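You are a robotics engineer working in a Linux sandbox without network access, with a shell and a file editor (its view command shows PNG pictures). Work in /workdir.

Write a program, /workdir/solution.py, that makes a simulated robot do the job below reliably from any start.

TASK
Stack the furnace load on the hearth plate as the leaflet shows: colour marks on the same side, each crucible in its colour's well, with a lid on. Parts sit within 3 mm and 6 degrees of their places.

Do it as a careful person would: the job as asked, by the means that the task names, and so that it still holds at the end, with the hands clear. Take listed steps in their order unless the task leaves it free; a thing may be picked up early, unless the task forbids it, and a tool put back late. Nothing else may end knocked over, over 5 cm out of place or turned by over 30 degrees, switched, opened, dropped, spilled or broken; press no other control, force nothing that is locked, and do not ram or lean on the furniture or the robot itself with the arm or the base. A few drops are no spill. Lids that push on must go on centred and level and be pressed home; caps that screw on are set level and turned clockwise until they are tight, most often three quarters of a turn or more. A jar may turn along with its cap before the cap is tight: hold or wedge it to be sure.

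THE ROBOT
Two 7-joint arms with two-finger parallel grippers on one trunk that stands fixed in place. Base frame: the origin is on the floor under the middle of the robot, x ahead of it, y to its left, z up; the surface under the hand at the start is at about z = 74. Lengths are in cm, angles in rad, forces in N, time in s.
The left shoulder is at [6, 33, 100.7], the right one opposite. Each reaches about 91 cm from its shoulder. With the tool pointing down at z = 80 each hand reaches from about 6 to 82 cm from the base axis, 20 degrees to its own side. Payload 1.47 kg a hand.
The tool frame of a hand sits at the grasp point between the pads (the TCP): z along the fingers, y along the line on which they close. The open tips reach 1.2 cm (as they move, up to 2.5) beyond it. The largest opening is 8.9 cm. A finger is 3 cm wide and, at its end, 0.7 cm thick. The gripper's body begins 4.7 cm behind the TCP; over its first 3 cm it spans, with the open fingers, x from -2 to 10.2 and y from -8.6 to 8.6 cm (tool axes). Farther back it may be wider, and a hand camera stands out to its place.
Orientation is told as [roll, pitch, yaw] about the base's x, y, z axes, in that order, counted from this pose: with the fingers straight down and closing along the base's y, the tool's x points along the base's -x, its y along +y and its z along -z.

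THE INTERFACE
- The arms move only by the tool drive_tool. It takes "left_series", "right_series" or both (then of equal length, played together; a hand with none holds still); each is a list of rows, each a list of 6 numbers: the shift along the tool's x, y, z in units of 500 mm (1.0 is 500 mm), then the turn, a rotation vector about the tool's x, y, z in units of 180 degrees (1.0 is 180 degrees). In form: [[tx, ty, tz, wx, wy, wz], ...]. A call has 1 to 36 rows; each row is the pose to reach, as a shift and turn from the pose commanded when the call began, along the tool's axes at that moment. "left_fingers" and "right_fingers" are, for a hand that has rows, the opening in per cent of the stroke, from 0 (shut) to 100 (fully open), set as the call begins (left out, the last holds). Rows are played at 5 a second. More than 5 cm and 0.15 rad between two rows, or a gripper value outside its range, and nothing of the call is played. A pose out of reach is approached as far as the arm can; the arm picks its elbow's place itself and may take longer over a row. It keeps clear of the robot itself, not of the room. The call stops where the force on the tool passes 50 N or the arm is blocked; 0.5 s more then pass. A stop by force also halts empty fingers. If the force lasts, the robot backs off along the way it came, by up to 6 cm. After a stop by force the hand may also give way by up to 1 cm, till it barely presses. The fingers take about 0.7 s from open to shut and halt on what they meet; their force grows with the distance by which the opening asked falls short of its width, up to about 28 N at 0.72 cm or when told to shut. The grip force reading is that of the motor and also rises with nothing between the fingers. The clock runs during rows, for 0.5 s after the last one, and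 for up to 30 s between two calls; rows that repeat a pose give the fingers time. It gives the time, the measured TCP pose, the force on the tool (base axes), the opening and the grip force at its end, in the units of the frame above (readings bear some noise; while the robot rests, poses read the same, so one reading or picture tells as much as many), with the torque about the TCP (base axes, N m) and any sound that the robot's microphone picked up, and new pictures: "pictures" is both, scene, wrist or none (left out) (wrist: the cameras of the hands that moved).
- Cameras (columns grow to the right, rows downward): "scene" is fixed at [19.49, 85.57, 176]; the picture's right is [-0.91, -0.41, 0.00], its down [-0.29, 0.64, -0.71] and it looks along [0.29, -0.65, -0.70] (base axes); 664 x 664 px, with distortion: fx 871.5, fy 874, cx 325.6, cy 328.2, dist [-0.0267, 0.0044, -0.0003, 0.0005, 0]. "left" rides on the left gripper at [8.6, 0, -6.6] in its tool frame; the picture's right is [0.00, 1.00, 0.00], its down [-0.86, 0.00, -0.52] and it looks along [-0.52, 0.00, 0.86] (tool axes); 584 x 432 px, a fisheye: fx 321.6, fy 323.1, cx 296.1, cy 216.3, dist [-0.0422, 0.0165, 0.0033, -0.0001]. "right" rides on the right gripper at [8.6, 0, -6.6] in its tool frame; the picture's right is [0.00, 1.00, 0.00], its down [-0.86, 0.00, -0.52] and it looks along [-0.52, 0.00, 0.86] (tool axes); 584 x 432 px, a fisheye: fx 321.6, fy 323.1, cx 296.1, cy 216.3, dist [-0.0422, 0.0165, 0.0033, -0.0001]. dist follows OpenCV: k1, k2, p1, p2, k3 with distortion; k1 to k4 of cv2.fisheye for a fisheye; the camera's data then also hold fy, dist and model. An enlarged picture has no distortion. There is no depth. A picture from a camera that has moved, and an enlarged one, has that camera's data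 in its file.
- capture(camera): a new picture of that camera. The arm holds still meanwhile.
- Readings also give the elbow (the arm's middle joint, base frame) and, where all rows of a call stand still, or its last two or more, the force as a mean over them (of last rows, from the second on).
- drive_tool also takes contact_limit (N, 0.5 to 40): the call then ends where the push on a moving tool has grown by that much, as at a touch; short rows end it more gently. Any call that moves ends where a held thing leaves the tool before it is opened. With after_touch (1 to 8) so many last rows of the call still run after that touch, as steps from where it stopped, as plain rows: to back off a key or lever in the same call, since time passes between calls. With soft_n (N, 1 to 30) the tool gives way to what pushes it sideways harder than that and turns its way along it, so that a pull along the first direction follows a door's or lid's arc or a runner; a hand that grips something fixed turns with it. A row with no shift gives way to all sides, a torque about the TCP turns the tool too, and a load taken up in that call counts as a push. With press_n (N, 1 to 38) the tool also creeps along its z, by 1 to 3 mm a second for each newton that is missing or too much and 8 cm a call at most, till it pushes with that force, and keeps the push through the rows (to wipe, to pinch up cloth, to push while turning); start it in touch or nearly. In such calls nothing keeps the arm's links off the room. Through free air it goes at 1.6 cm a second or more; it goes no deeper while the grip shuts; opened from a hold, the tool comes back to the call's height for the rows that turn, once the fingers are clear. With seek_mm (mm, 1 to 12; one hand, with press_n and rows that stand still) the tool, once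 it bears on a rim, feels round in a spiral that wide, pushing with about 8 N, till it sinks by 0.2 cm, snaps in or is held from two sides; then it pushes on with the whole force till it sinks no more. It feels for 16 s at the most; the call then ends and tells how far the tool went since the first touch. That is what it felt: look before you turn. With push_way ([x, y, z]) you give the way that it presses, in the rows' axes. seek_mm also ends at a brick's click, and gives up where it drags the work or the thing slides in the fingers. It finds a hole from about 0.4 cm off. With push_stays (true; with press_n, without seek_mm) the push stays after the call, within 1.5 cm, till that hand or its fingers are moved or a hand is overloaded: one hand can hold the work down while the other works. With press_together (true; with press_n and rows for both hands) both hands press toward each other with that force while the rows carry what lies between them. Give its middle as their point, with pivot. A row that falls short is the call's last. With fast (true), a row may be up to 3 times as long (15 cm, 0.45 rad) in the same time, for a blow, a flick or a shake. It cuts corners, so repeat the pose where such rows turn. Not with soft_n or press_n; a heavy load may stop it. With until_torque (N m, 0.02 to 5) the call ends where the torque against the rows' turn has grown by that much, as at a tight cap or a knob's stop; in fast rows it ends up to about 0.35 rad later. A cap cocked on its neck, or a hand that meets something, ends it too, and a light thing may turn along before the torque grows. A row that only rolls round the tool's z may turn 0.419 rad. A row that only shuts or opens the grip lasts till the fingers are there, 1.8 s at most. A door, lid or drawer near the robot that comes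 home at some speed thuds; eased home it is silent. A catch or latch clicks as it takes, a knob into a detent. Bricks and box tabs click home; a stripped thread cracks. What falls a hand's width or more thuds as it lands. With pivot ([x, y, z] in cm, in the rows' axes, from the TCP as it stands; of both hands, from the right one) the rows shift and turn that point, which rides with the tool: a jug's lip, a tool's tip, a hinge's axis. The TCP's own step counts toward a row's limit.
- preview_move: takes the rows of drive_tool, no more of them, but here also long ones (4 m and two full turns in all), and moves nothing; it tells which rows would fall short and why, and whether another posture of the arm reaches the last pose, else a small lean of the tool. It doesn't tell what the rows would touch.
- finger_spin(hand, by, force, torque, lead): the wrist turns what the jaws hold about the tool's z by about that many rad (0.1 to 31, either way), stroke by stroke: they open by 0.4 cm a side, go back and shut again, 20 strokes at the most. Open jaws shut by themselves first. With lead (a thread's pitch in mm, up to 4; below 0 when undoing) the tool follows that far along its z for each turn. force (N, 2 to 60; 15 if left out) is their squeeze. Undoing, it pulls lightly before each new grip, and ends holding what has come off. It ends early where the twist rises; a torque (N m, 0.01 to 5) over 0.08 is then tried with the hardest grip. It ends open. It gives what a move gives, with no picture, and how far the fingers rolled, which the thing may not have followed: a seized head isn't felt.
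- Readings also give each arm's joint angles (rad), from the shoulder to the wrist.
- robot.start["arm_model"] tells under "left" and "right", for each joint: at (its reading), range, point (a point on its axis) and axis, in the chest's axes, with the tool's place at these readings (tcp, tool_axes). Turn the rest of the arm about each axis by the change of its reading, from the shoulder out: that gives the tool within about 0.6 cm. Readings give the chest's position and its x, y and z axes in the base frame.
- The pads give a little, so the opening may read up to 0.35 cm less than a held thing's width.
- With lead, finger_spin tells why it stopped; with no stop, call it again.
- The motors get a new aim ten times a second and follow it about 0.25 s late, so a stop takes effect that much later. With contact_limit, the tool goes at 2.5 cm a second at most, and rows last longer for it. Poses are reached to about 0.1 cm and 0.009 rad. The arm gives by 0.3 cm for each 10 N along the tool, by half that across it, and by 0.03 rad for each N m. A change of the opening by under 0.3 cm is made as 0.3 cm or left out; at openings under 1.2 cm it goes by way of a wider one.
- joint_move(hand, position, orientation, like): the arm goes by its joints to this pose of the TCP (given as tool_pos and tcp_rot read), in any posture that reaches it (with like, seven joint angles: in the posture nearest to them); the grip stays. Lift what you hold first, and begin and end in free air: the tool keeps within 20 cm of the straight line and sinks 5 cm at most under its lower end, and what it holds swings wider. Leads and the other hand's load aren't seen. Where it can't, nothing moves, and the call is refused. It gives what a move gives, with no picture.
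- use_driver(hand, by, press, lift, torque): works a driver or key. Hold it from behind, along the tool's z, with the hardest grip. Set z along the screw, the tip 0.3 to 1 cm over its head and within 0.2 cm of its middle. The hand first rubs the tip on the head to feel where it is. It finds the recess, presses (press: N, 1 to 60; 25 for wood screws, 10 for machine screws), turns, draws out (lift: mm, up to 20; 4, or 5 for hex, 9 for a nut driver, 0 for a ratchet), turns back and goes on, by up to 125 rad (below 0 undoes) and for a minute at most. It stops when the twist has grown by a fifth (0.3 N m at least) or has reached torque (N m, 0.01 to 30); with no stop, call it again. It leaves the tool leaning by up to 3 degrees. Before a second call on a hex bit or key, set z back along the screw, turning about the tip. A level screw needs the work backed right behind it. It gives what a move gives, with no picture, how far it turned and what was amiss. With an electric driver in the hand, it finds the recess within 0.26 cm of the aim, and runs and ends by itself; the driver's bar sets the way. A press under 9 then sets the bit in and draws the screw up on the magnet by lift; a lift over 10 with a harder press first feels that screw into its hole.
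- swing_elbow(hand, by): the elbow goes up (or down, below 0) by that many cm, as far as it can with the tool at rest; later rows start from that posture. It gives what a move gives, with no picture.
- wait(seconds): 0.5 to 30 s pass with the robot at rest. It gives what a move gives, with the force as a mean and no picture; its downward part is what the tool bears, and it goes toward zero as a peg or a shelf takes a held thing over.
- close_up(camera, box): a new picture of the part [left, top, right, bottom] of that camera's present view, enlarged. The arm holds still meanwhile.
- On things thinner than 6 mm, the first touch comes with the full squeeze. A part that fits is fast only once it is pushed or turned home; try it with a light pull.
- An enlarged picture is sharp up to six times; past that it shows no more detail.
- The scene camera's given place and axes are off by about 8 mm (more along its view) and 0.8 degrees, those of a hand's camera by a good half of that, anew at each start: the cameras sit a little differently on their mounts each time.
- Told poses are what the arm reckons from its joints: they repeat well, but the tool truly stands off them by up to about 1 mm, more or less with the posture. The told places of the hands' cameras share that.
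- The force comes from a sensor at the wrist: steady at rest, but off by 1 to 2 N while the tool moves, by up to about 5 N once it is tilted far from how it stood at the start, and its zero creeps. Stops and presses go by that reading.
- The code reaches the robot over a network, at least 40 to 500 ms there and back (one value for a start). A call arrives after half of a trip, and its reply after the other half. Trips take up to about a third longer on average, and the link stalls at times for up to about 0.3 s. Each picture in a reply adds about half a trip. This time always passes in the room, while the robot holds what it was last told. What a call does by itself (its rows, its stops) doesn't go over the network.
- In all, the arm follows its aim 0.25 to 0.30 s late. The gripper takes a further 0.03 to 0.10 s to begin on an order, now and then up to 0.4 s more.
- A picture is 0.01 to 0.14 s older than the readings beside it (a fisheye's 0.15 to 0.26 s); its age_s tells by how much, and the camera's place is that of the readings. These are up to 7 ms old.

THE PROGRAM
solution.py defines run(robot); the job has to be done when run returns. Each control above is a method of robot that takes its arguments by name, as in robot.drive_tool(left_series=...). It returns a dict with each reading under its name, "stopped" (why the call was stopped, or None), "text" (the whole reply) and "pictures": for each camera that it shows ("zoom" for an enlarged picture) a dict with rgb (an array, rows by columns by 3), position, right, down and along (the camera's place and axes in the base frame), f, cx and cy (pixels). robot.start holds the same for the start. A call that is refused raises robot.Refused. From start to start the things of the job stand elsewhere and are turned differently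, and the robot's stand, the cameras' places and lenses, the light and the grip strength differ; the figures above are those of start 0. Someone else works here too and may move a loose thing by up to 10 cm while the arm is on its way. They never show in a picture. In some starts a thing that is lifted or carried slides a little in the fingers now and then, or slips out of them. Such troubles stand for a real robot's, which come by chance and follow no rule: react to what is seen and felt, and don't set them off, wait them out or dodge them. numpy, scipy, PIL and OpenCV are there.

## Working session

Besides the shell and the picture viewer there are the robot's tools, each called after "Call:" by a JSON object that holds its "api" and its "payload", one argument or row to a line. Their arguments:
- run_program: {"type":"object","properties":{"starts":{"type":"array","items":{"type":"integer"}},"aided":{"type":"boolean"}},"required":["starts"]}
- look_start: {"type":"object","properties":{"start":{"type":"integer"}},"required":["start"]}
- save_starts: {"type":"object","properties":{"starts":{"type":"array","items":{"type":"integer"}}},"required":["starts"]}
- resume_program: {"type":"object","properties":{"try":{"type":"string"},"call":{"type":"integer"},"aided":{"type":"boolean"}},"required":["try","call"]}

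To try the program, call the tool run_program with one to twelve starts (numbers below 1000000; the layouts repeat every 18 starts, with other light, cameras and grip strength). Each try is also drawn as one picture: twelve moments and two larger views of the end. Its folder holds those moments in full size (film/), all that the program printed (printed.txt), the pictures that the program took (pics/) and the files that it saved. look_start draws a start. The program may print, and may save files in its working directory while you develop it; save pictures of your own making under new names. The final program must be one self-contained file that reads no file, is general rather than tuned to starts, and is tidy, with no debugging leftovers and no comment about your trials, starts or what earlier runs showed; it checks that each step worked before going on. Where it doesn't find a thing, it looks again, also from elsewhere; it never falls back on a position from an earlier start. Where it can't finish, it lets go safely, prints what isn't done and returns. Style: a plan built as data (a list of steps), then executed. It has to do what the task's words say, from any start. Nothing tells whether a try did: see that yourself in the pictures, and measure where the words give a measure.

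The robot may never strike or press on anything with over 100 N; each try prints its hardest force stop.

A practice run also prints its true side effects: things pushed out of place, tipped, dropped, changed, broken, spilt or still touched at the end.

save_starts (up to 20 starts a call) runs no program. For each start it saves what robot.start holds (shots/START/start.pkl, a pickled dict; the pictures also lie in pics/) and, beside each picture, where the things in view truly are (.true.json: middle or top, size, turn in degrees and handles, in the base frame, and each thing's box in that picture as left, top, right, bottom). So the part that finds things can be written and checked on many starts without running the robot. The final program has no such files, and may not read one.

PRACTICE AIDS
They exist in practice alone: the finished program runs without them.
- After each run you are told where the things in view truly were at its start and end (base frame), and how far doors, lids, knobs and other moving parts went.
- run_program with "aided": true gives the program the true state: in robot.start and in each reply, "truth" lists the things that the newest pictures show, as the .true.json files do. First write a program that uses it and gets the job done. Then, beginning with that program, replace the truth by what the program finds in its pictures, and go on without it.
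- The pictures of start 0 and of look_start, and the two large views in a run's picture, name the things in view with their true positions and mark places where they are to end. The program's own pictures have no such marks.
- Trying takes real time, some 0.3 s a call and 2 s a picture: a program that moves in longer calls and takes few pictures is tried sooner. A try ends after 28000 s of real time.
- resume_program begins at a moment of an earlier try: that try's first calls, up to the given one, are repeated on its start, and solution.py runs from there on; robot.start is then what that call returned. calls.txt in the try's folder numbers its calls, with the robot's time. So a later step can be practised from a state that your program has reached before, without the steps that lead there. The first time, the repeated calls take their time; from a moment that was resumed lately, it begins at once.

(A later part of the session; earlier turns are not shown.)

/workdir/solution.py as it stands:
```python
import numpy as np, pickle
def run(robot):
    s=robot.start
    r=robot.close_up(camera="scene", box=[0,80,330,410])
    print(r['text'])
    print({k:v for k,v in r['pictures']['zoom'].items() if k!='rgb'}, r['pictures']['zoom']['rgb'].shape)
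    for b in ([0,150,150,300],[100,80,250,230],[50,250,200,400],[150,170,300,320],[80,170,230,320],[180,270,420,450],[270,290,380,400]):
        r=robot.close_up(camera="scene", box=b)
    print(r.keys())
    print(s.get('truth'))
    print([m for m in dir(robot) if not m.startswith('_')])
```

```bash
cd /workdir; ls -R runs/003_start2; cat runs/003_start2/printed.txt | head -20; cat runs/003_start2/calls.txt
```

```text
runs/003_start2:
calls.txt
film
film.png
pics
printed.txt
solution.py

runs/003_start2/film:
00_0s.png
01_0s.png
02_0s.png
03_0s.png
04_0s.png
05_0s.png
06_5s.png
07_5s.png
08_5s.png
09_5s.png
10_5s.png
11_5s.png

runs/003_start2/pics:
000_left.json
000_left.png
000_right.json
000_right.png
000_scene.json
000_scene.png
001_zoom.json
001_zoom.png
002_zoom.json
002_zoom.png
003_zoom.json
003_zoom.png
004_zoom.json
004_zoom.png
005_zoom.json
005_zoom.png
006_zoom.json
006_zoom.png
007_zoom.json
007_zoom.png
008_zoom.json
008_zoom.png
2.00 times; it has an f, cx and cy of its own
{'position': array([ 31.58,  74.4 , 138.31]), 'right': array([-0.9212, -0.3891,  0.    ]), 'down': array([-0.2383,  0.5643, -0.7904]), 'along': array([ 0.3075, -0.7281, -0.6126]), 'f': 1511.6, 'cx': 655.2, 'cy': 498.9, 'age_s': 0.078} (664, 664, 3)
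dict_keys(['stopped', 'text', '6.03 times; it has an f, cx and cy of its own', 'truth', 'pictures'])
[{'name': 'hearth plate', 'centre': [59.3, 3.8, 75.5], 'size': [28.0, 10.0, 2.6], 'yaw': -88.0, 'tilt': 0, 'foot_top_z': [74.2, 76.8]}, {'name': 'kiln shelf', 'centre': [71.5, 2.0, 75.1], 'size': [27.0, 5.4, 1.1], 'yaw': -90.0, 'tilt': 0, 'foot_top_z': [74.6, 75.7]}, {'name': 'kiln prop', 'centre': [63.4, 35.0, 78.4], 'size': [1.6, 3.8, 7.7], 'yaw': -126.0, 'tilt': 0, 'foot_top_z': [74.6, 82.3]}, {'name': 'kiln prop', 'centre': [70.8, -31.3, 78.4], 'size': [1.6, 3.8, 7.7], 'yaw': -85.0, 'tilt': 0, 'foot_top_z': [74.6, 82.3]}, {'name': 'firing ring', 'centre': [65.0, 41.9, 75.0], 'size': [2.0, 1.9, 0.9], 'yaw': -90.0, 'tilt': 0, 'foot_top_z': [74.6, 75.5]}, {'name': 'red powder crucible', 'centre': [69.6, 35.1, 76.4], 'size': [2.8, 2.8, 3.6], 'yaw': -4.0, 'tilt': 0, 'foot_top_z': [74.6, 78.2]}, {'name': 'crucible lid', 'centre': [53.8, 34.9, 75.3], 'size': [3.0, 3.0, 1.9], 'yaw': -108.0, 'tilt': 14, 'foot_top_z': [74.0, 76.7]}, {'name': 'green powder crucible', 'centre': [53.4, 26.4, 76.0], 'size': [2.8, 2.8, 3.6], 'yaw': 123.0, 'tilt': 0, 'foot_top_z': [74.2, 77.8]}, {'name': 'crucible lid', 'centre': [65.0, 22.9, 75.5], 'size': [3.0, 3.0, 1.9], 'yaw': -90.0, 'tilt': 0, 'foot_top_z': [74.6, 76.5]}, {'name': 'yellow powder crucible', 'centre': [65.1, -31.8, 76.4], 'size': [2.8, 2.8, 3.6], 'yaw': -85.0, 'tilt': 0, 'foot_top_z': [74.6, 78.2]}, {'name': 'crucible lid', 'centre': [68.1, 27.4, 75.5], 'size': [3.0, 3.0, 1.9], 'yaw': -88.0, 'tilt': 0, 'foot_top_z': [74.6, 76.5]}, {'name': 'blue powder crucible', 'centre': [57.8, -19.6, 76.4], 'size': [2.8, 2.8, 3.6], 'yaw': -85.0, 'tilt': 0, 'foot_top_z': [74.6, 78.2]}, {'name': 'crucible lid', 'centre': [71.2, 22.9, 75.5], 'size':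 [3.0, 3.0, 1.9], 'yaw': -90.0, 'tilt': 0, 'foot_top_z': [74.6, 76.5]}, {'name': 'black powder crucible', 'centre': [58.8, 22.9, 76.4], 'size': [2.8, 2.8, 3.6], 'yaw': -90.0, 'tilt': 0, 'foot_top_z': [74.6, 78.2]}, {'name': 'crucible lid', 'centre': [58.9, -32.4, 75.5], 'size': [3.0, 3.0, 1.9], 'yaw': -85.0, 'tilt': 0, 'foot_top_z': [74.6, 76.5]}, {'name': 'pink powder crucible', 'centre': [59.3, 29.3, 76.4], 'size': [2.8, 2.8, 3.6], 'yaw': 149.0, 'tilt': 0, 'foot_top_z': [74.6, 78.2]}]
['Refused', 'start']
1 0.3 s close_up
2 0.9 s close_up
3 1.5 s close_up
4 2.1 s close_up
5 2.8 s close_up
6 3.4 s close_up
7 4.0 s close_up
8 4.7 s close_up
```

View /workdir/runs/003_start2/film.png

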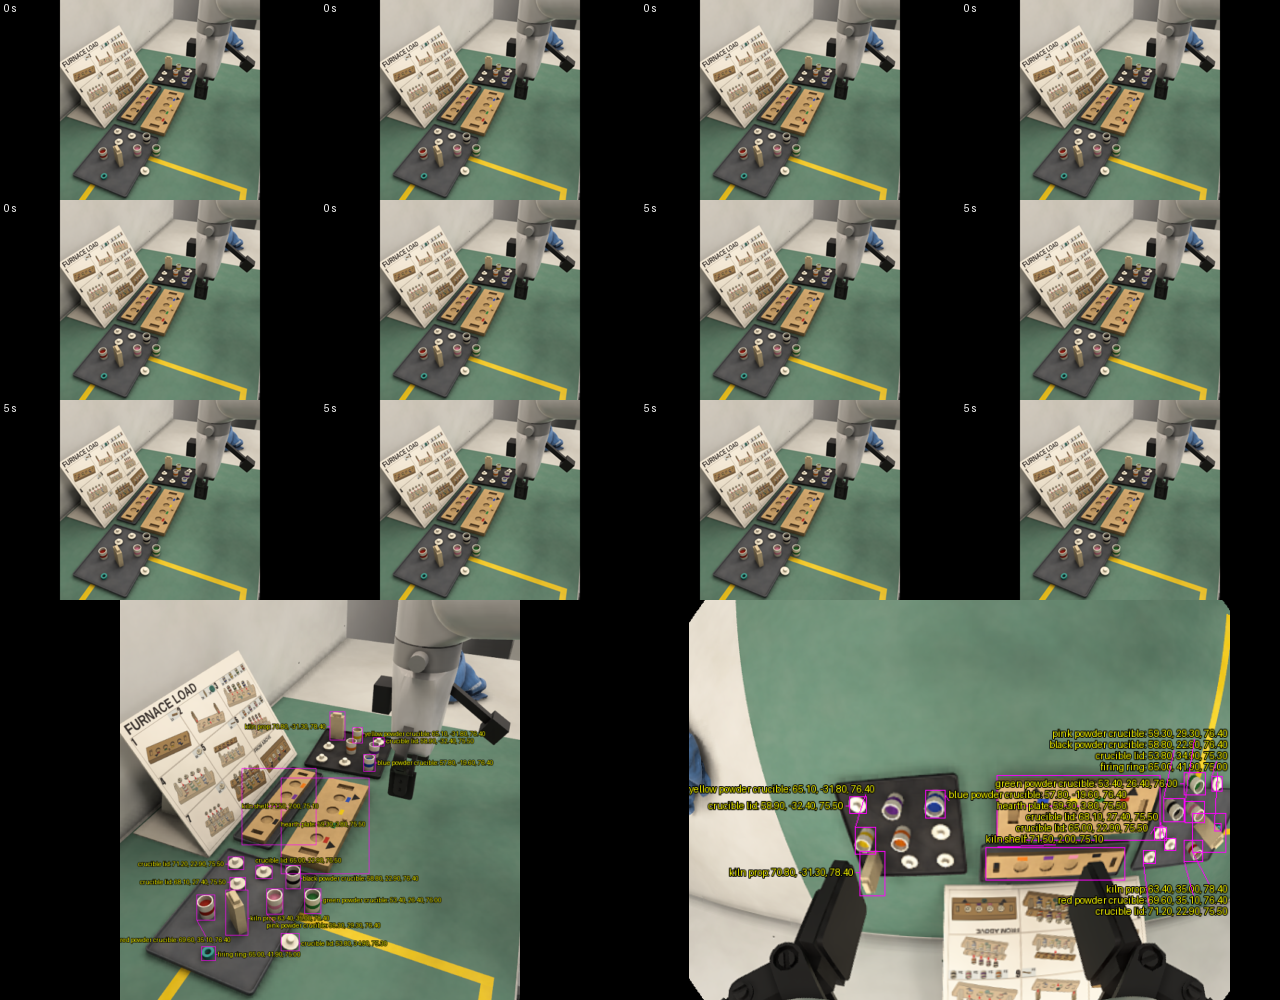

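```bash
cd /workdir; python3 -c "
from PIL import Image
im=Image.new('RGB',(664*3,664*2))
for i in range(6):
    im.paste(Image.open(f'runs/003_start2/pics/00{i+2}_zoom.png'),((i%3)*664,(i//3)*664))
im.save('v/z.png')
"
```

```text
(no output)
```

View /workdir/v/z.png

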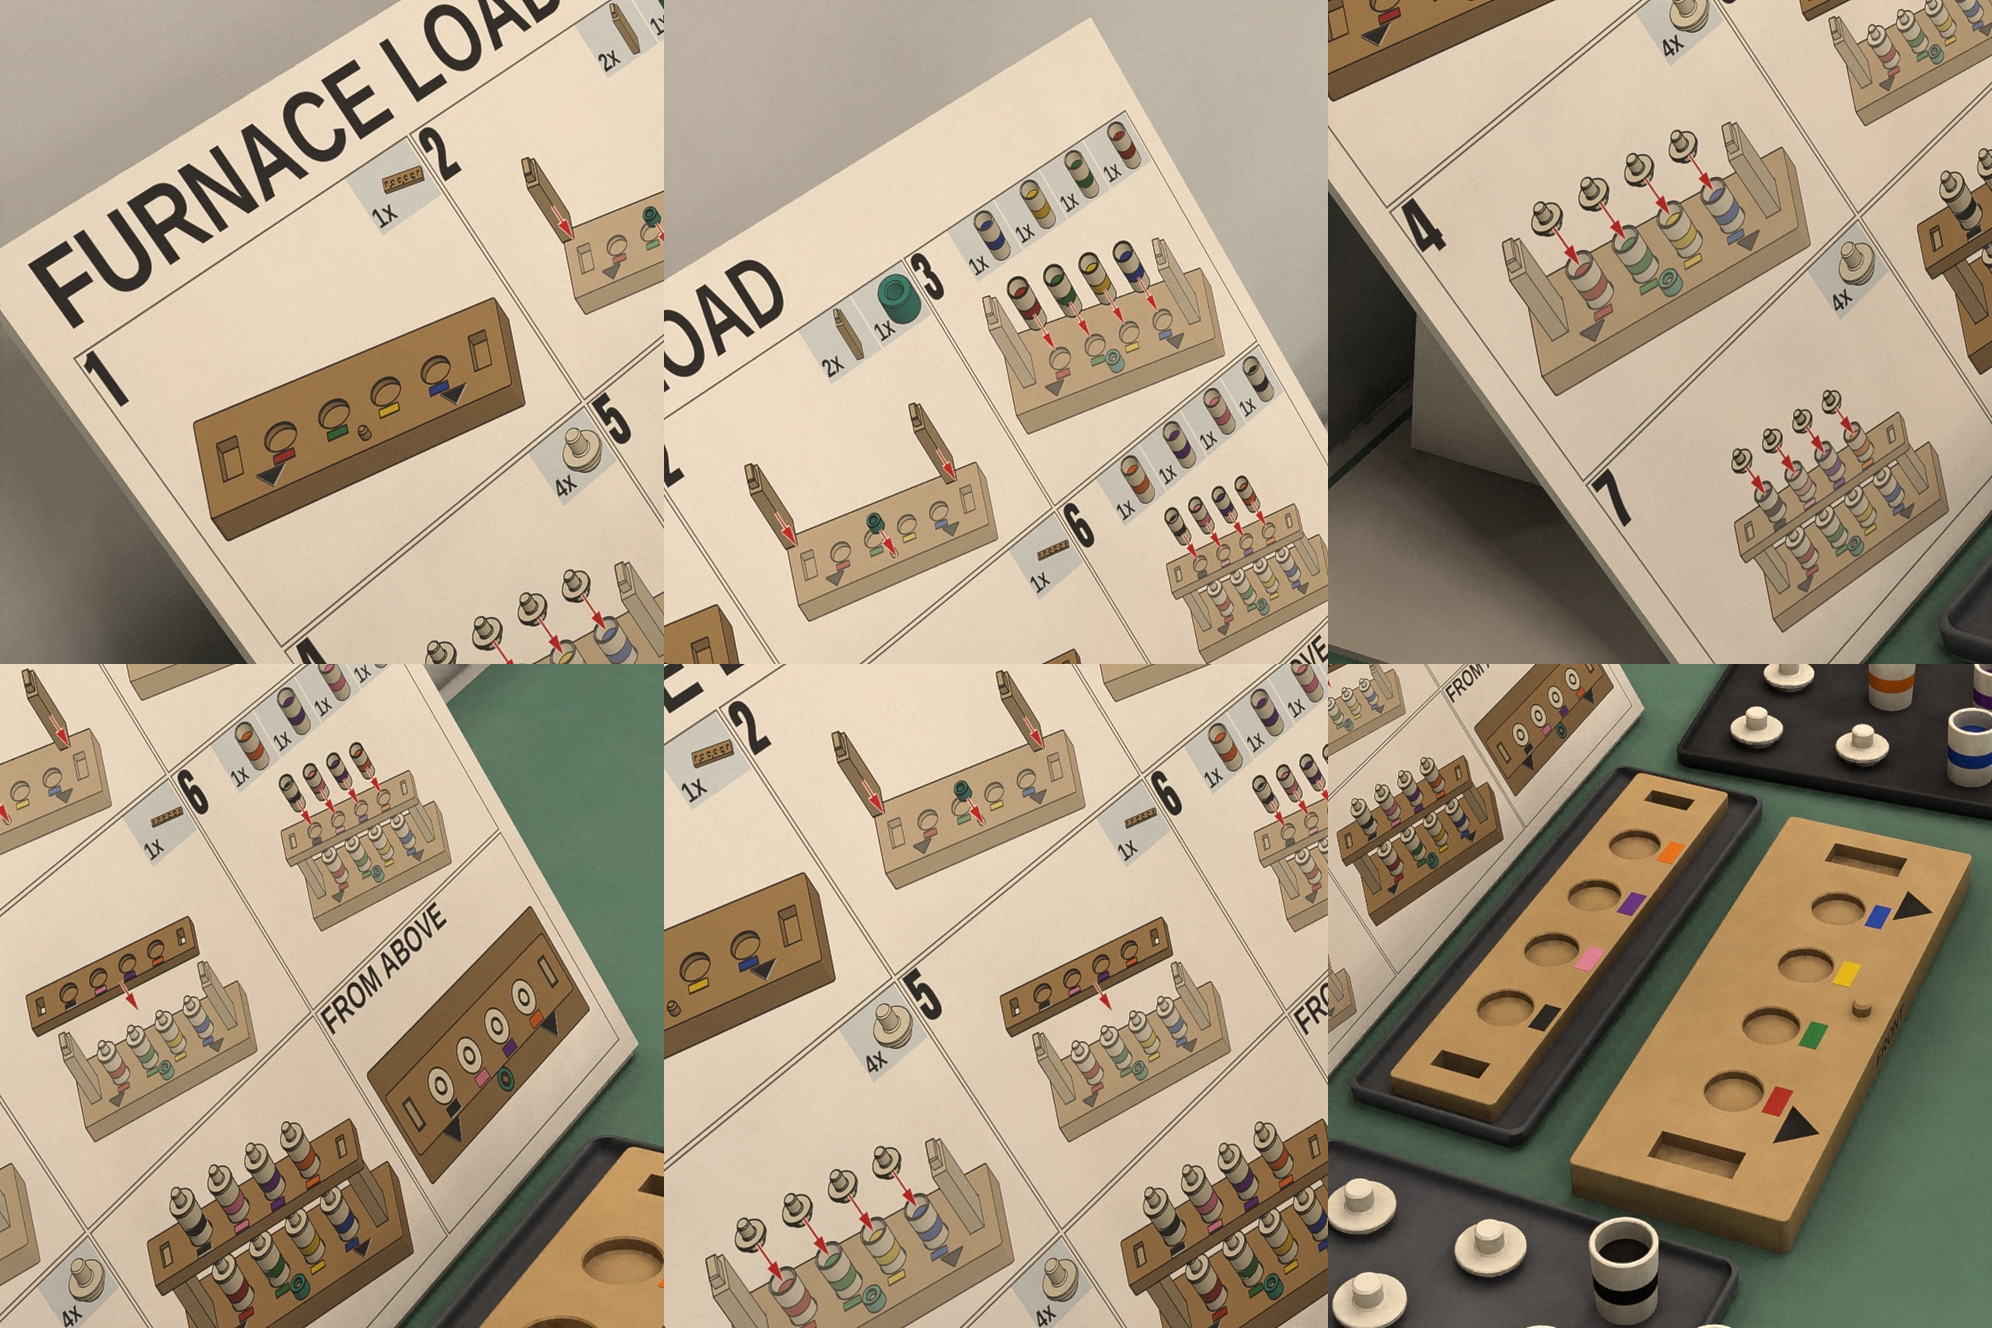

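```bash
mkdir -p /workdir/dev; cd /workdir/dev; cat > kin.py <<'EOF'
import numpy as np, pickle
from scipy.spatial.transform import Rotation as Rot
from scipy.optimize import least_squares
st=pickle.load(open('/workdir/shots/0/start.pkl','rb'))
def fk(m,q):
    R=np.eye(3);t=np.zeros(3)
    for a,p,ax,qq in zip(m['at'],m['point'],m['axis'],q):
        r=Rot.from_rotvec(np.array(ax)/np.linalg.norm(ax)*(qq-a)).as_matrix();p=np.array(p)
        t=t+R@(p-r@p);R=R@r
    return R@np.array(m['tcp'])+t+[0,0,100.7],R@np.array(m['tool_axes']).T
R0=np.diag([-1.,1,-1])
def ik(m,p,R,q0):
    lo,hi=np.array(m['range']).T
    def f(q):
        a,b=fk(m,q);return np.r_[a-p,30*Rot.from_matrix(b@R.T).as_rotvec()]
    s=least_squares(f,np.clip(q0,lo+.01,hi-.01),bounds=(lo,hi))
    return s.x,np.linalg.norm(s.fun)
if __name__=='__main__':
    for h in('left','right'):
        m=st['arm_model'][h]
        print(h,fk(m,np.zeros(7)))
        P=np.array(m['point'])
        print([np.linalg.norm(P[i]-P[j]).round(2) for i,j in((1,3),(3,4),(5,6))])
    m=st['arm_model']['left']
    q=np.array(m['at']);q[6]=0
    for x in (70,74,76,77,78,79,80):
        for z in (77,85,92):
            a,e=ik(m,np.array([x,33,z]),Rot.from_euler('z',np.pi/2).as_matrix()@R0,q)
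            print(x,z,a.round(2),round(e,2))
EOF
python3 kin.py
```

```text
left (array([ -4.10570492,  33.01829971, 188.92123319]), array([[-1.00000008e+00, -6.53761778e-05, -6.00508544e-05],
       [ 6.54507185e-05, -1.00000001e+00,  9.09730529e-05],
       [-6.00568076e-05,  9.09691197e-05,  1.00000009e+00]]))
[np.float64(29.76), np.float64(35.11), np.float64(12.32)]
right (array([ -4.10759671, -32.99857959, 188.92044333]), array([[-1.00000001e+00,  9.87953572e-05, -1.30842913e-04],
       [-9.87946497e-05, -1.00000002e+00, -5.40963518e-06],
       [-1.30863448e-04, -5.39670863e-06,  9.99999996e-01]]))
[np.float64(29.76), np.float64(35.11), np.float64(12.32)]
70 77 [ 2.49 -1.13 -2.12  1.38 -0.99  1.18 -1.09] 0.0
70 85 [ 0.67  1.04 -1.12  1.33  0.93  1.32 -2.02] 0.0
70 92 [ 0.37  0.7  -0.55  1.28  0.36  1.26 -1.76] 0.0
74 77 [ 2.61 -1.28 -2.05  1.09 -1.08  1.31 -1.15] 0.0
74 85 [ 2.59 -1.24 -1.86  1.02 -1.14  1.51 -1.16] 0.0
74 92 [ 0.39  0.99 -0.88  0.91  0.7   1.48 -1.84] 0.0
76 77 [ 2.67 -1.44 -1.81  0.88 -1.32  1.47 -1.19] 0.0
76 85 [ 2.8  -1.13 -2.3   0.84 -0.75  1.4  -1.31] 0.0
76 92 [ 2.86 -1.19 -2.03  0.58 -0.99  1.66 -1.34] 0.0
77 77 [ 2.74 -1.51 -1.69  0.75 -1.44  1.54 -1.23] 0.0
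77 85 [ 2.84 -1.24 -2.18  0.67 -0.89  1.49 -1.33] 0.0
77 92 [ 3.05 -1.16 -2.71  0.4  -0.4   1.6  -1.49] 0.4
78 77 [ 2.88 -1.42 -2.08  0.57 -1.05  1.43 -1.34] 0.0
78 85 [ 3.05 -1.27 -2.7   0.4  -0.42  1.5  -1.49] 0.13
78 92 [ 3.05 -1.16 -2.71  0.4  -0.4   1.58 -1.49] 1.14
79 77 [ 3.05 -1.4  -2.69  0.4  -0.45  1.37 -1.48] 0.43
79 85 [ 3.05 -1.27 -2.7   0.4  -0.43  1.48 -1.49] 0.89
79 92 [ 3.05 -1.17 -2.71  0.4  -0.4   1.56 -1.49] 1.87
80 77 [ 3.05 -1.4  -2.7   0.4  -0.45  1.35 -1.48] 1.2
80 85 [-0.    1.26  0.01  0.4  -0.01  1.45 -1.57] 1.62
80 92 [ 3.05 -1.17 -2.71  0.4  -0.4   1.54 -1.49] 2.61
```

```bash
cd /workdir/dev; cat > base.py <<'EOF'
import numpy as np, pickle, time
from scipy.spatial.transform import Rotation as Rot
R0=np.diag([-1.,1,-1])
def rz(a): return Rot.from_euler('z',a,degrees=True).as_matrix()
def pose(yaw,lean=0,roll=0):
    return rz(yaw)@R0@Rot.from_euler('y',lean,degrees=True).as_matrix()@Rot.from_euler('x',roll,degrees=True).as_matrix()
LOG=[]
class Arm:
    def __init__(s,robot,h):
        s.r=robot;s.h=h;s.read(robot.start);s.cp,s.cR=s.p.copy(),s.R.copy()
    def read(s,r):
        s.last=r
        s.p=np.array(r[s.h+'_tool_pos']);s.R=Rot.from_euler('xyz',r[s.h+'_tcp_rot']).as_matrix()@R0
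        s.q=np.array(r[s.h+'_joint angles']);s.w=r[s.h+'_gripper_width'];s.F=np.array(r[s.h+'_contact_force'])
    def go(s,p=None,R=None,fingers=None,step=4.5,hold=0,tag='',**kw):
        p=s.cp if p is None else np.array(p,float);R=s.cR if R is None else R
        rv=Rot.from_matrix(s.cR.T@R).as_rotvec();d=s.cR.T@(p-s.cp)
        n=max(1,int(np.ceil(max(np.linalg.norm(d)/step,np.linalg.norm(rv)/.14))))
        rows=[list(np.r_[d*k/n/50,rv*k/n/np.pi]) for k in range(1,n+1)]
        rows+=[rows[-1]]*hold
        a={s.h+'_series':rows,**kw}
        if fingers is not None:a[s.h+'_fingers']=fingers
        t=time.time()
        r=s.r.drive_tool(**a);s.read(r)
        s.cp,s.cR=p,R
        print(tag,s.h,'t',r['time'],'p',s.p,'err',(s.p-p).round(2),np.degrees(Rot.from_matrix(s.R@R.T).as_rotvec()).round(2),'q',s.q,'w',s.w,r[s.h+'_gripper_force'],'F',s.F,r['stopped'])
        if r['stopped']:
            print(r['text']);s.cp,s.cR=s.p.copy(),s.R.copy()
        LOG.append((tag,r))
        return r
def zoom(robot,cam,box,tag=''):
    r=robot.close_up(camera=cam,box=[int(b) for b in box]);LOG.append((tag,r));return r
def cap(robot,cam,tag=''):
    r=robot.capture(camera=cam);LOG.append((tag,r));return r
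def save():
    pickle.dump(LOG,open('log.pkl','wb'))
EOF
cat > e1.py <<'EOF'
def run(robot):
    L=Arm(robot,'left');Rr=Arm(robot,'right')
    LOG.append(('start',robot.start))
    Rr.go([40,-45,105])
    L.go([55,15,95],pose(0),pictures='wrist',tag='a')
    for yaw in (45,90):
        L.go([57,10,92],pose(yaw),tag='b',hold=1)
        cap(robot,'left')
    for yaw in (0,-45,-90):
        L.go([57,10,92],pose(yaw),tag='b',hold=1)
        cap(robot,'left')
    save()
EOF
cat base.py e1.py > ../solution.py
```

```text
(no output)
```

Call:
{"api": "run_program", "payload": {
  "starts": [2],
  "aided": true
}}

```text
start 2: the program ran to its end; ended at 20 s after 12 calls; force stops 0; side effects: none; picture: runs/004_start2/film.png
truly, at the start (base frame, cm): hearth plate middle [59.3, 3.8, 75.5], turned -88.0 degrees; kiln shelf middle [71.5, 2.0, 75.1], turned -90.0 degrees; kiln prop middle [63.4, 35.0, 78.4], turned -126.0 degrees; kiln prop middle [70.8, -31.3, 78.4], turned -85.0 degrees; firing ring middle [65.0, 41.9, 75.0], turned -90.0 degrees; red powder crucible middle [69.6, 35.1, 76.4], turned -4.0 degrees; crucible lid middle [53.8, 34.9, 75.3], turned -108.0 degrees; green powder crucible middle [53.4, 26.4, 76.0], turned 123.0 degrees; crucible lid middle [65.0, 22.9, 75.5], turned -90.0 degrees; yellow powder crucible middle [65.1, -31.8, 76.4], turned -85.0 degrees; crucible lid middle [68.1, 27.4, 75.5], turned -88.0 degrees; blue powder crucible middle [57.8, -19.6, 76.4], turned -85.0 degrees; crucible lid middle [71.2, 22.9, 75.5], turned -90.0 degrees; black powder crucible middle [58.8, 22.9, 76.4], turned -90.0 degrees; crucible lid middle [58.9, -32.4, 75.5], turned -85.0 degrees; pink powder crucible middle [59.3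, 29.3, 76.4], turned 149.0 degrees
truly, at the end (base frame, cm): hearth plate middle [59.3, 3.8, 75.5], turned -88.0 degrees; kiln shelf middle [71.5, 2.0, 75.1], turned -90.0 degrees; kiln prop middle [63.4, 35.0, 78.4], turned -126.0 degrees; kiln prop middle [70.8, -31.3, 78.4], turned -85.0 degrees; firing ring middle [65.0, 41.9, 75.0], turned -90.0 degrees; red powder crucible middle [69.6, 35.1, 76.4], turned -4.0 degrees; crucible lid middle [53.8, 34.9, 75.3], turned -108.0 degrees; green powder crucible middle [53.4, 26.4, 76.0], turned 123.0 degrees; crucible lid middle [65.0, 22.9, 75.5], turned -90.0 degrees; yellow powder crucible middle [65.1, -31.8, 76.4], turned -85.0 degrees; crucible lid middle [68.1, 27.4, 75.5], turned -88.0 degrees; blue powder crucible middle [57.8, -19.6, 76.4], turned -85.0 degrees; crucible lid middle [71.2, 22.9, 75.5], turned -90.0 degrees; black powder crucible middle [58.8, 22.9, 76.4], turned -90.0 degrees; crucible lid middle [58.9, -32.4, 75.5], turned -85.0 degrees; pink powder crucible middle [59.3, 29.3, 76.4], turned 149.0 degrees
 right t 2.3 p [ 39.98 -45.05 105.  ] err [-0.02 -0.05  0.  ] [0.23 0.   0.12] q [ 1.063 -0.92  -0.92   2.142 -0.686  1.646 -2.817] w 8.9 0.0 F [ 0.1  0.4 -0.3] None
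a left t 4.2 p [55.1  14.96 95.02] err [ 0.1  -0.04  0.02] [0.11 0.17 0.11] q [ 0.648  0.202 -0.319  1.85   0.072  1.103 -2.838] w 8.9 0.0 F [ 0.5 -0.1  0.3] None
b left t 6.8 p [57.01  9.95 92.  ] err [ 0.01 -0.05  0.  ] [ 0.08  0.24 -0.14] q [ 0.721  0.36  -0.344  1.733  0.136  1.075 -2.025] w 8.9 0.0 F [ 0.   0.  -0.2] None
b left t 9.8 p [57.01  9.97 92.01] err [ 0.01 -0.03  0.01] [ 0.06 -0.11  0.18] q [ 0.845  0.375 -0.485  1.738  0.194  1.075 -1.272] w 8.9 0.1 F [-0.1  0.   0.1] None
b left t 13.9 p [57.01  9.94 92.05] err [ 0.01 -0.06  0.05] [-0.   -0.11 -0.11] q [ 0.654  0.349 -0.264  1.74   0.099  1.066 -2.786] w 8.9 0.0 F [-0.1 -0.1 -0.2] None
b left t 17.0 p [57.    9.98 92.05] err [ 0.   -0.02  0.05] [-0.   -0.16 -0.09] q [-0.522  0.7    1.223  1.705 -0.695  1.244 -3.06 ] w 8.9 0.1 F [-0.1 -0.1 -0.1] None
b left t 19.2 p [56.92  9.93 91.97] err [-0.08 -0.07 -0.03] [-0.31  0.04 28.52] q [-0.492  1.569  1.979  1.641 -1.538  1.972 -3.06 ] w 8.9 0.1 F [-0.2 -0.1 -0.3] None
```

```bash
cd /workdir; ls runs/004_start2 runs/004_start2/pics; cat > dev/mont.py <<'EOF'
import sys
from PIL import Image, ImageDraw
def mont(files,out,cols=3,scale=1.0):
    ims=[Image.open(f).convert('RGB') for f in files]
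    ims=[i.resize((int(i.width*scale),int(i.height*scale)),Image.LANCZOS) for i in ims]
    w=max(i.width for i in ims);h=max(i.height for i in ims)
    rows=(len(ims)+cols-1)//cols
    M=Image.new('RGB',(w*cols,h*rows))
    for k,i in enumerate(ims):
        ImageDraw.Draw(i).text((3,3),files[k].split('/')[-1],fill=(255,255,0))
        M.paste(i,((k%cols)*w,(k//cols)*h))
    M.save(out)
if __name__=='__main__':
    mont(sys.argv[4:],sys.argv[1],int(sys.argv[2]),float(sys.argv[3]))
EOF
python3 dev/mont.py v/m.png 3 1 $(ls runs/004_start2/pics/*left.png | tail -6)
```

```text
runs/004_start2:
calls.txt
film
film.png
log.pkl
pics
printed.txt
solution.py

runs/004_start2/pics:
000_left.json
000_left.png
000_right.json
000_right.png
000_scene.json
000_scene.png
002_left.json
002_left.png
005_left.json
005_left.png
007_left.json
007_left.png
010_left.json
010_left.png
012_left.json
012_left.png
015_left.json
015_left.png
```

View /workdir/v/m.png

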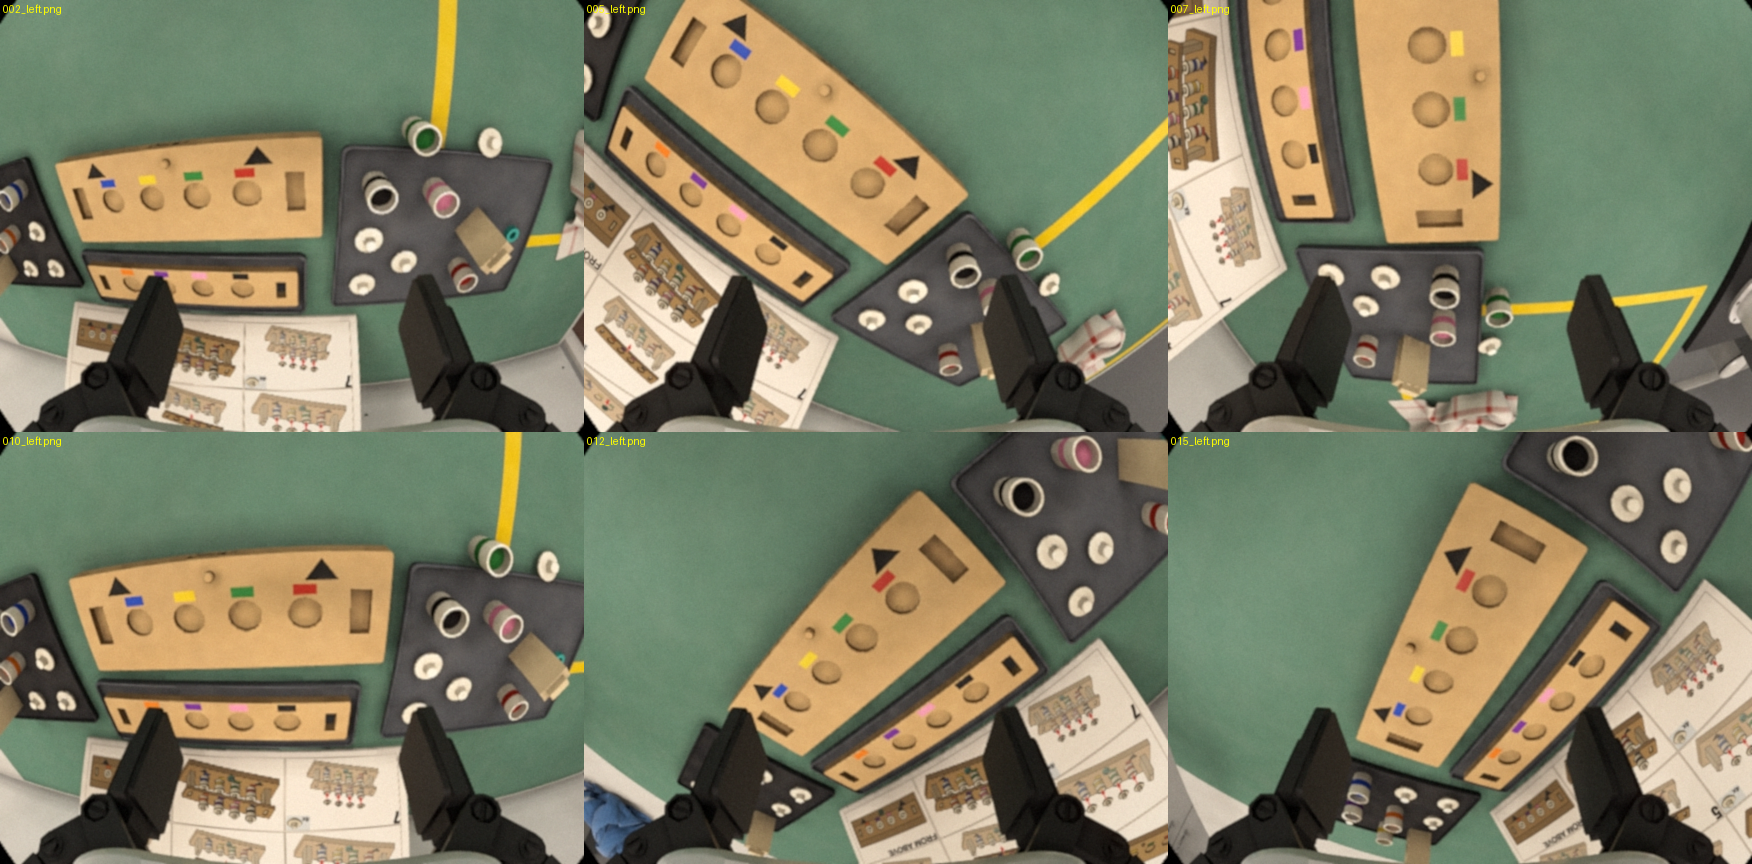

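```bash
cd /workdir/dev; cat > e2.py <<'EOF'
def proj(c,p):
    d=np.array(p)-c['position'];x,y,z=d@c['right'],d@c['down'],d@c['along']
    if c.get('model')=='fisheye':
        r=np.hypot(x,y);t=np.arctan2(r,z);k=c['dist'];td=t*(1+k[0]*t**2+k[1]*t**4+k[2]*t**6+k[3]*t**8)
        return np.array([c['cx']+c['f']*td*x/r,c['cy']+c['fy']*td*y/r])
    return np.array([c['cx']+c['f']*x/z,c['cy']+c['f']*y/z])
def run(robot):
    L=Arm(robot,'left');Rr=Arm(robot,'right')
    LOG.append(('start',robot.start))
    sc=robot.start['pictures']['scene']
    Rr.go([40,-45,105])
    # tip length
    L.go([42,20,80],pose(45))
    for f in (100,80,60,45,32,22,15,0):
        L.go([42,20,78],fingers=f,hold=4,tag='open')
        L.go([42,20,74.5],contact_limit=2,step=.3,tag='touch%d'%f)
        r=robot.wait(seconds=.5);L.read(r);print('   wait',L.p,L.F)
        L.go([42,20,78])
    # outline: tool z along the picture's down, closing along right
    Rt=np.stack([np.cross(-sc['right'],sc['down']),-sc['right'],sc['down']],1)
    Rt=np.stack([np.cross(sc['right'],sc['down']),sc['right'],sc['down']],1)
    print(Rt, Rot.from_matrix(Rt@R0.T).as_euler('xyz',degrees=True))
    P=np.array([48,25,95.])
    L.go(P,pose(90))
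    L.go(P,pose(157))
    L.go(P,Rt)
    u=proj(sc,P)
    for f in (100,60,45,32,15,0):
        L.go(P,fingers=f,hold=4,pictures='wrist',tag='outline')
        zoom(robot,'scene',[u[0]-130,u[1]-200,u[0]+130,u[1]+60],'outline')
    L.go(P,Rt@rz(90),fingers=32,hold=2)
    zoom(robot,'scene',[u[0]-160,u[1]-260,u[0]+160,u[1]+60],'outline')
    L.go(P,pose(90),fingers=100)
    save()
EOF
cat base.py e2.py > ../solution.py
```

```text
(no output)
```

Call:
{"api": "run_program", "payload": {
  "starts": [2]
}}

```text
start 2: the program ran to its end; ended at 96 s after 52 calls; force stops 0; side effects: none; picture: runs/005_start2/film.png
truly, at the start (base frame, cm): hearth plate middle [59.3, 3.8, 75.5], turned -88.0 degrees; kiln shelf middle [71.5, 2.0, 75.1], turned -90.0 degrees; kiln prop middle [63.4, 35.0, 78.4], turned -126.0 degrees; kiln prop middle [70.8, -31.3, 78.4], turned -85.0 degrees; firing ring middle [65.0, 41.9, 75.0], turned -90.0 degrees; red powder crucible middle [69.6, 35.1, 76.4], turned -4.0 degrees; crucible lid middle [53.8, 34.9, 75.3], turned -108.0 degrees; green powder crucible middle [53.4, 26.4, 76.0], turned 123.0 degrees; crucible lid middle [65.0, 22.9, 75.5], turned -90.0 degrees; yellow powder crucible middle [65.1, -31.8, 76.4], turned -85.0 degrees; crucible lid middle [68.1, 27.4, 75.5], turned -88.0 degrees; blue powder crucible middle [57.8, -19.6, 76.4], turned -85.0 degrees; crucible lid middle [71.2, 22.9, 75.5], turned -90.0 degrees; black powder crucible middle [58.8, 22.9, 76.4], turned -90.0 degrees; crucible lid middle [58.9, -32.4, 75.5], turned -85.0 degrees; pink powder crucible middle [59.3, 29.3, 76.4], turned 149.0 degrees
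truly, at the end (base frame, cm): hearth plate middle [59.3, 3.8, 75.5], turned -88.0 degrees; kiln shelf middle [71.5, 2.0, 75.1], turned -90.0 degrees; kiln prop middle [63.4, 35.0, 78.4], turned -126.0 degrees; kiln prop middle [70.8, -31.3, 78.4], turned -85.0 degrees; firing ring middle [65.0, 41.9, 75.0], turned -90.0 degrees; red powder crucible middle [69.6, 35.1, 76.4], turned -4.0 degrees; crucible lid middle [53.8, 34.9, 75.3], turned -108.0 degrees; green powder crucible middle [53.4, 26.4, 76.0], turned 123.0 degrees; crucible lid middle [65.0, 22.9, 75.5], turned -90.0 degrees; yellow powder crucible middle [65.1, -31.8, 76.4], turned -85.0 degrees; crucible lid middle [68.1, 27.4, 75.5], turned -88.0 degrees; blue powder crucible middle [57.8, -19.6, 76.4], turned -85.0 degrees; crucible lid middle [71.2, 22.9, 75.5], turned -90.0 degrees; black powder crucible middle [58.8, 22.9, 76.4], turned -90.0 degrees; crucible lid middle [58.9, -32.4, 75.5], turned -85.0 degrees; pink powder crucible middle [59.3, 29.3, 76.4], turned 149.0 degrees
, 0.01, 100.71]
chest axes: [[1.0, 0.0, 0.0], [0.0, 1.0, 0.0], [0.0, 0.0, 1.0]]
stopped in row 7 (left hand): the force on the tool changed by as much as was asked; the commanded pose now lies on the row's line, as far along as the tool got
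   wait [41.97 19.96 76.61] [0.  0.  0.1]
 left t 62.8 p [41.94 20.08 78.02] err [-0.06  0.08  0.02] [-0.   -0.16  0.11] q [ 0.522  0.089 -0.171  2.571  0.031  0.48  -2.037] w 0.0 21.6 F [-0.1  0.   0.1] None
[[ 0.30754464 -0.9212     -0.2383    ]
 [-0.72811648 -0.3891      0.5643    ]
 [-0.61255569  0.         -0.7904    ]] [-1.35132829e-03 -3.77753747e+01  1.12898411e+02]
 left t 64.9 p [47.96 25.08 95.03] err [-0.04  0.08  0.03] [-0.11 -0.23  0.18] q [ 0.417 -0.127 -0.222  2.229 -0.031  1.035 -1.356] w 0.0 22.6 F [ 0.1 -0.2 -0.2] None
 left t 67.7 p [47.96 25.08 94.97] err [-0.04  0.08 -0.03] [0.26 0.02 0.39] q [ 0.335 -0.12  -0.143  2.224 -0.024  1.038 -0.188] w 0.0 21.8 F [-0.2  0.1 -0.2] None
 left t 70.3 p [47.92 25.07 95.07] err [-0.08  0.07  0.07] [ 0.18 -0.02  0.02] q [ 0.456  0.244 -0.028  1.826 -0.422  1.59  -0.637] w 0.0 21.8 F [ 0.2 -0.7 -0.1] None
outline left t 72.8 p [47.9  25.06 95.02] err [-0.1   0.06  0.02] [0.19 0.08 0.2 ] q [ 0.456  0.246 -0.028  1.824 -0.422  1.59  -0.635] w 8.9 0.1 F [-0.4 -0.6 -0.3] None
outline left t 76.0 p [47.9  25.06 95.02] err [-0.1   0.06  0.02] [0.19 0.08 0.2 ] q [ 0.456  0.246 -0.028  1.824 -0.422  1.59  -0.635] w 5.38 0.1 F [-0.5 -0.6 -0.2] None
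outline left t 79.0 p [47.9  25.06 95.02] err [-0.1   0.06  0.02] [0.19 0.08 0.2 ] q [ 0.456  0.246 -0.028  1.824 -0.422  1.59  -0.635] w 3.97 0.1 F [-0.3 -0.7 -0.2] None
outline left t 82.0 p [47.9  25.06 95.02] err [-0.1   0.06  0.02] [0.19 0.08 0.2 ] q [ 0.456  0.246 -0.028  1.824 -0.422  1.59  -0.635] w 2.88 0.1 F [-0.5 -0.5 -0.3] None
outline left t 85.0 p [47.9  25.06 95.02] err [-0.1   0.06  0.02] [0.19 0.08 0.2 ] q [ 0.456  0.246 -0.028  1.824 -0.422  1.59  -0.635] w 1.34 0.1 F [-0.4 -0.8 -0.3] None
outline left t 87.9 p [47.9  25.06 95.02] err [-0.1   0.06  0.02] [0.19 0.08 0.2 ] q [ 0.456  0.246 -0.028  1.824 -0.422  1.59  -0.635] w 0.0 21.8 F [-0.5 -0.4 -0.2] None
 left t 92.5 p [47.98 25.05 94.95] err [-0.02  0.05 -0.05] [0.04 0.02 0.25] q [ 0.326  0.251  0.115  1.819 -0.445  1.602 -2.185] w 2.82 0.2 F [-0.5 -0.7 -0.1] None
 left t 96.1 p [47.98 25.1  95.  ] err [-0.02  0.1   0.  ] [-0.12  0.11  0.53] q [ 1.850e-01 -1.200e-01  0.000e+00  2.225e+00  2.000e-03  1.038e+00
 -1.379e+00] w 8.9 0.1 F [ 0.3 -0.1  0. ] None
```

```bash
cd /workdir; grep -E "touch|wait|open " runs/005_start2/printed.txt | cut -c1-200; python3 dev/mont.py v/m.png 4 0.75 $(ls runs/005_start2/pics/*zoom.png); python3 dev/mont.py v/m2.png 3 1 $(ls runs/005_start2/pics/*left.png | tail -6)
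```

```text
open left t 7.1 p [41.99 20.03 77.97] err [-0.01  0.03 -0.03] [-0.08 -0.08 -0.14] q [ 0.569  0.093 -0.218  2.569  0.044  0.482 -2.044] w 8.9 0.1 F [-0.2  0.1 -0.1] None
touch100 left t 10.2 p [41.94 19.99 75.38] err [-0.06 -0.01  0.88] [ 0.    0.   -0.14] q [ 0.555  0.178 -0.195  2.569  0.087  0.4   -2.075] w 8.9 0.0 F [-0.3  0.2  0.7] stopped in row 11 (left hand): 
   wait [41.95 20.   75.39] [-0.6 -0.1  0.4]
open left t 15.0 p [42.03 20.04 78.  ] err [0.03 0.04 0.  ] [-0.08 -0.08  0.  ] q [ 0.56   0.093 -0.209  2.567  0.04   0.483 -2.042] w 7.07 0.1 F [ 0.   0.1 -0.3] None
touch80 left t 17.7 p [42.05 19.96 76.02] err [ 0.05 -0.04  1.52] [0. 0. 0.] q [ 0.552  0.159 -0.194  2.567  0.073  0.419 -2.065] w 7.07 0.2 F [0.2 0.1 0.7] stopped in row 9 (left hand): the force on 
   wait [42.05 19.97 76.02] [0.  0.1 0.5]
open left t 22.5 p [41.99 20.04 77.99] err [-0.01  0.04 -0.01] [-0.08 -0.08  0.  ] q [ 0.553  0.093 -0.202  2.569  0.04   0.482 -2.042] w 5.28 0.1 F [-0.1  0.  -0.1] None
touch60 left t 24.9 p [42.01 19.98 76.4 ] err [ 0.01 -0.02  1.9 ] [0. 0. 0.] q [ 0.546  0.145 -0.19   2.569  0.065  0.431 -2.059] w 5.28 0.1 F [ 0.  -0.1  0.6] stopped in row 7 (left hand): the force 
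   wait [42.01 19.99 76.41] [ 0.  -0.3  0.5]
open left t 29.7 p [42.02 20.05 77.96] err [ 0.02  0.05 -0.04] [-0.08 -0.08  0.  ] q [ 0.546  0.093 -0.197  2.569  0.038  0.48  -2.042] w 4.0 0.1 F [ 0.2  0.1 -0.1] None
touch45 left t 32.0 p [42.06 20.02 76.57] err [0.06 0.02 2.07] [0. 0. 0.] q [ 0.541  0.14  -0.187  2.567  0.061  0.436 -2.058] w 4.0 0.3 F [-0.1  0.   0.4] stopped in row 7 (left hand): the force on t
   wait [42.05 20.02 76.57] [ 0.1 -0.2  0.2]
open left t 36.8 p [41.97 20.04 78.04] err [-0.03  0.04  0.04] [-0.08 -0.08  0.  ] q [ 0.543  0.089 -0.192  2.569  0.037  0.483 -2.039] w 2.82 0.1 F [ 0.   0.1 -0.2] None
touch32 left t 39.0 p [42.01 20.02 76.67] err [0.01 0.02 2.17] [0. 0. 0.] q [ 0.536  0.134 -0.182  2.569  0.058  0.44  -2.054] w 2.82 0.0 F [0. 0. 0.] stopped in row 7 (left hand): the force on the to
   wait [42.01 20.01 76.67] [0.1 0.1 0.1]
open left t 43.8 p [41.95 20.02 78.  ] err [-0.05  0.02  0.  ] [-0.08 -0.08  0.06] q [ 0.538  0.091 -0.187  2.571  0.037  0.482 -2.039] w 1.98 0.0 F [-0.1  0.  -0.1] None
touch22 left t 46.0 p [41.99 20.   76.69] err [-0.01  0.    2.19] [0.   0.   0.06] q [ 0.531  0.134 -0.176  2.569  0.056  0.44  -2.053] w 1.98 0.1 F [0.  0.  0.3] stopped in row 6 (left hand): the for
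   wait [41.98 20.   76.69] [0.  0.2 0.1]
open left t 50.7 p [41.98 20.03 78.  ] err [-0.02  0.03  0.  ] [-0.08 -0.08  0.  ] q [ 0.532  0.091 -0.182  2.569  0.035  0.482 -2.039] w 1.28 0.0 F [-0.1 -0.2 -0.1] None
touch15 left t 53.0 p [42.03 20.02 76.68] err [0.03 0.02 2.18] [0. 0. 0.] q [ 0.525  0.134 -0.173  2.569  0.054  0.44  -2.053] w 1.28 0.1 F [0.  0.  0.3] stopped in row 7 (left hand): the force on the
   wait [42.02 20.03 76.68] [0.1 0.  0.2]
open left t 57.8 p [41.94 19.97 77.97] err [-0.06 -0.03 -0.03] [-0.08 -0.08 -0.06] q [ 0.527  0.093 -0.176  2.571  0.033  0.48  -2.035] w 0.0 21.4 F [ 0.1  0.2 -0.1] None
touch0 left t 60.1 p [41.98 19.95 76.61] err [-0.02 -0.05  2.11] [ 0.    0.   -0.11] q [ 0.522  0.136 -0.166  2.571  0.054  0.436 -2.051] w 0.0 21.9 F [-0.1  0.2  0.2] stopped in row 7 (left hand): th
   wait [41.97 19.96 76.61] [0.  0.  0.1]
```

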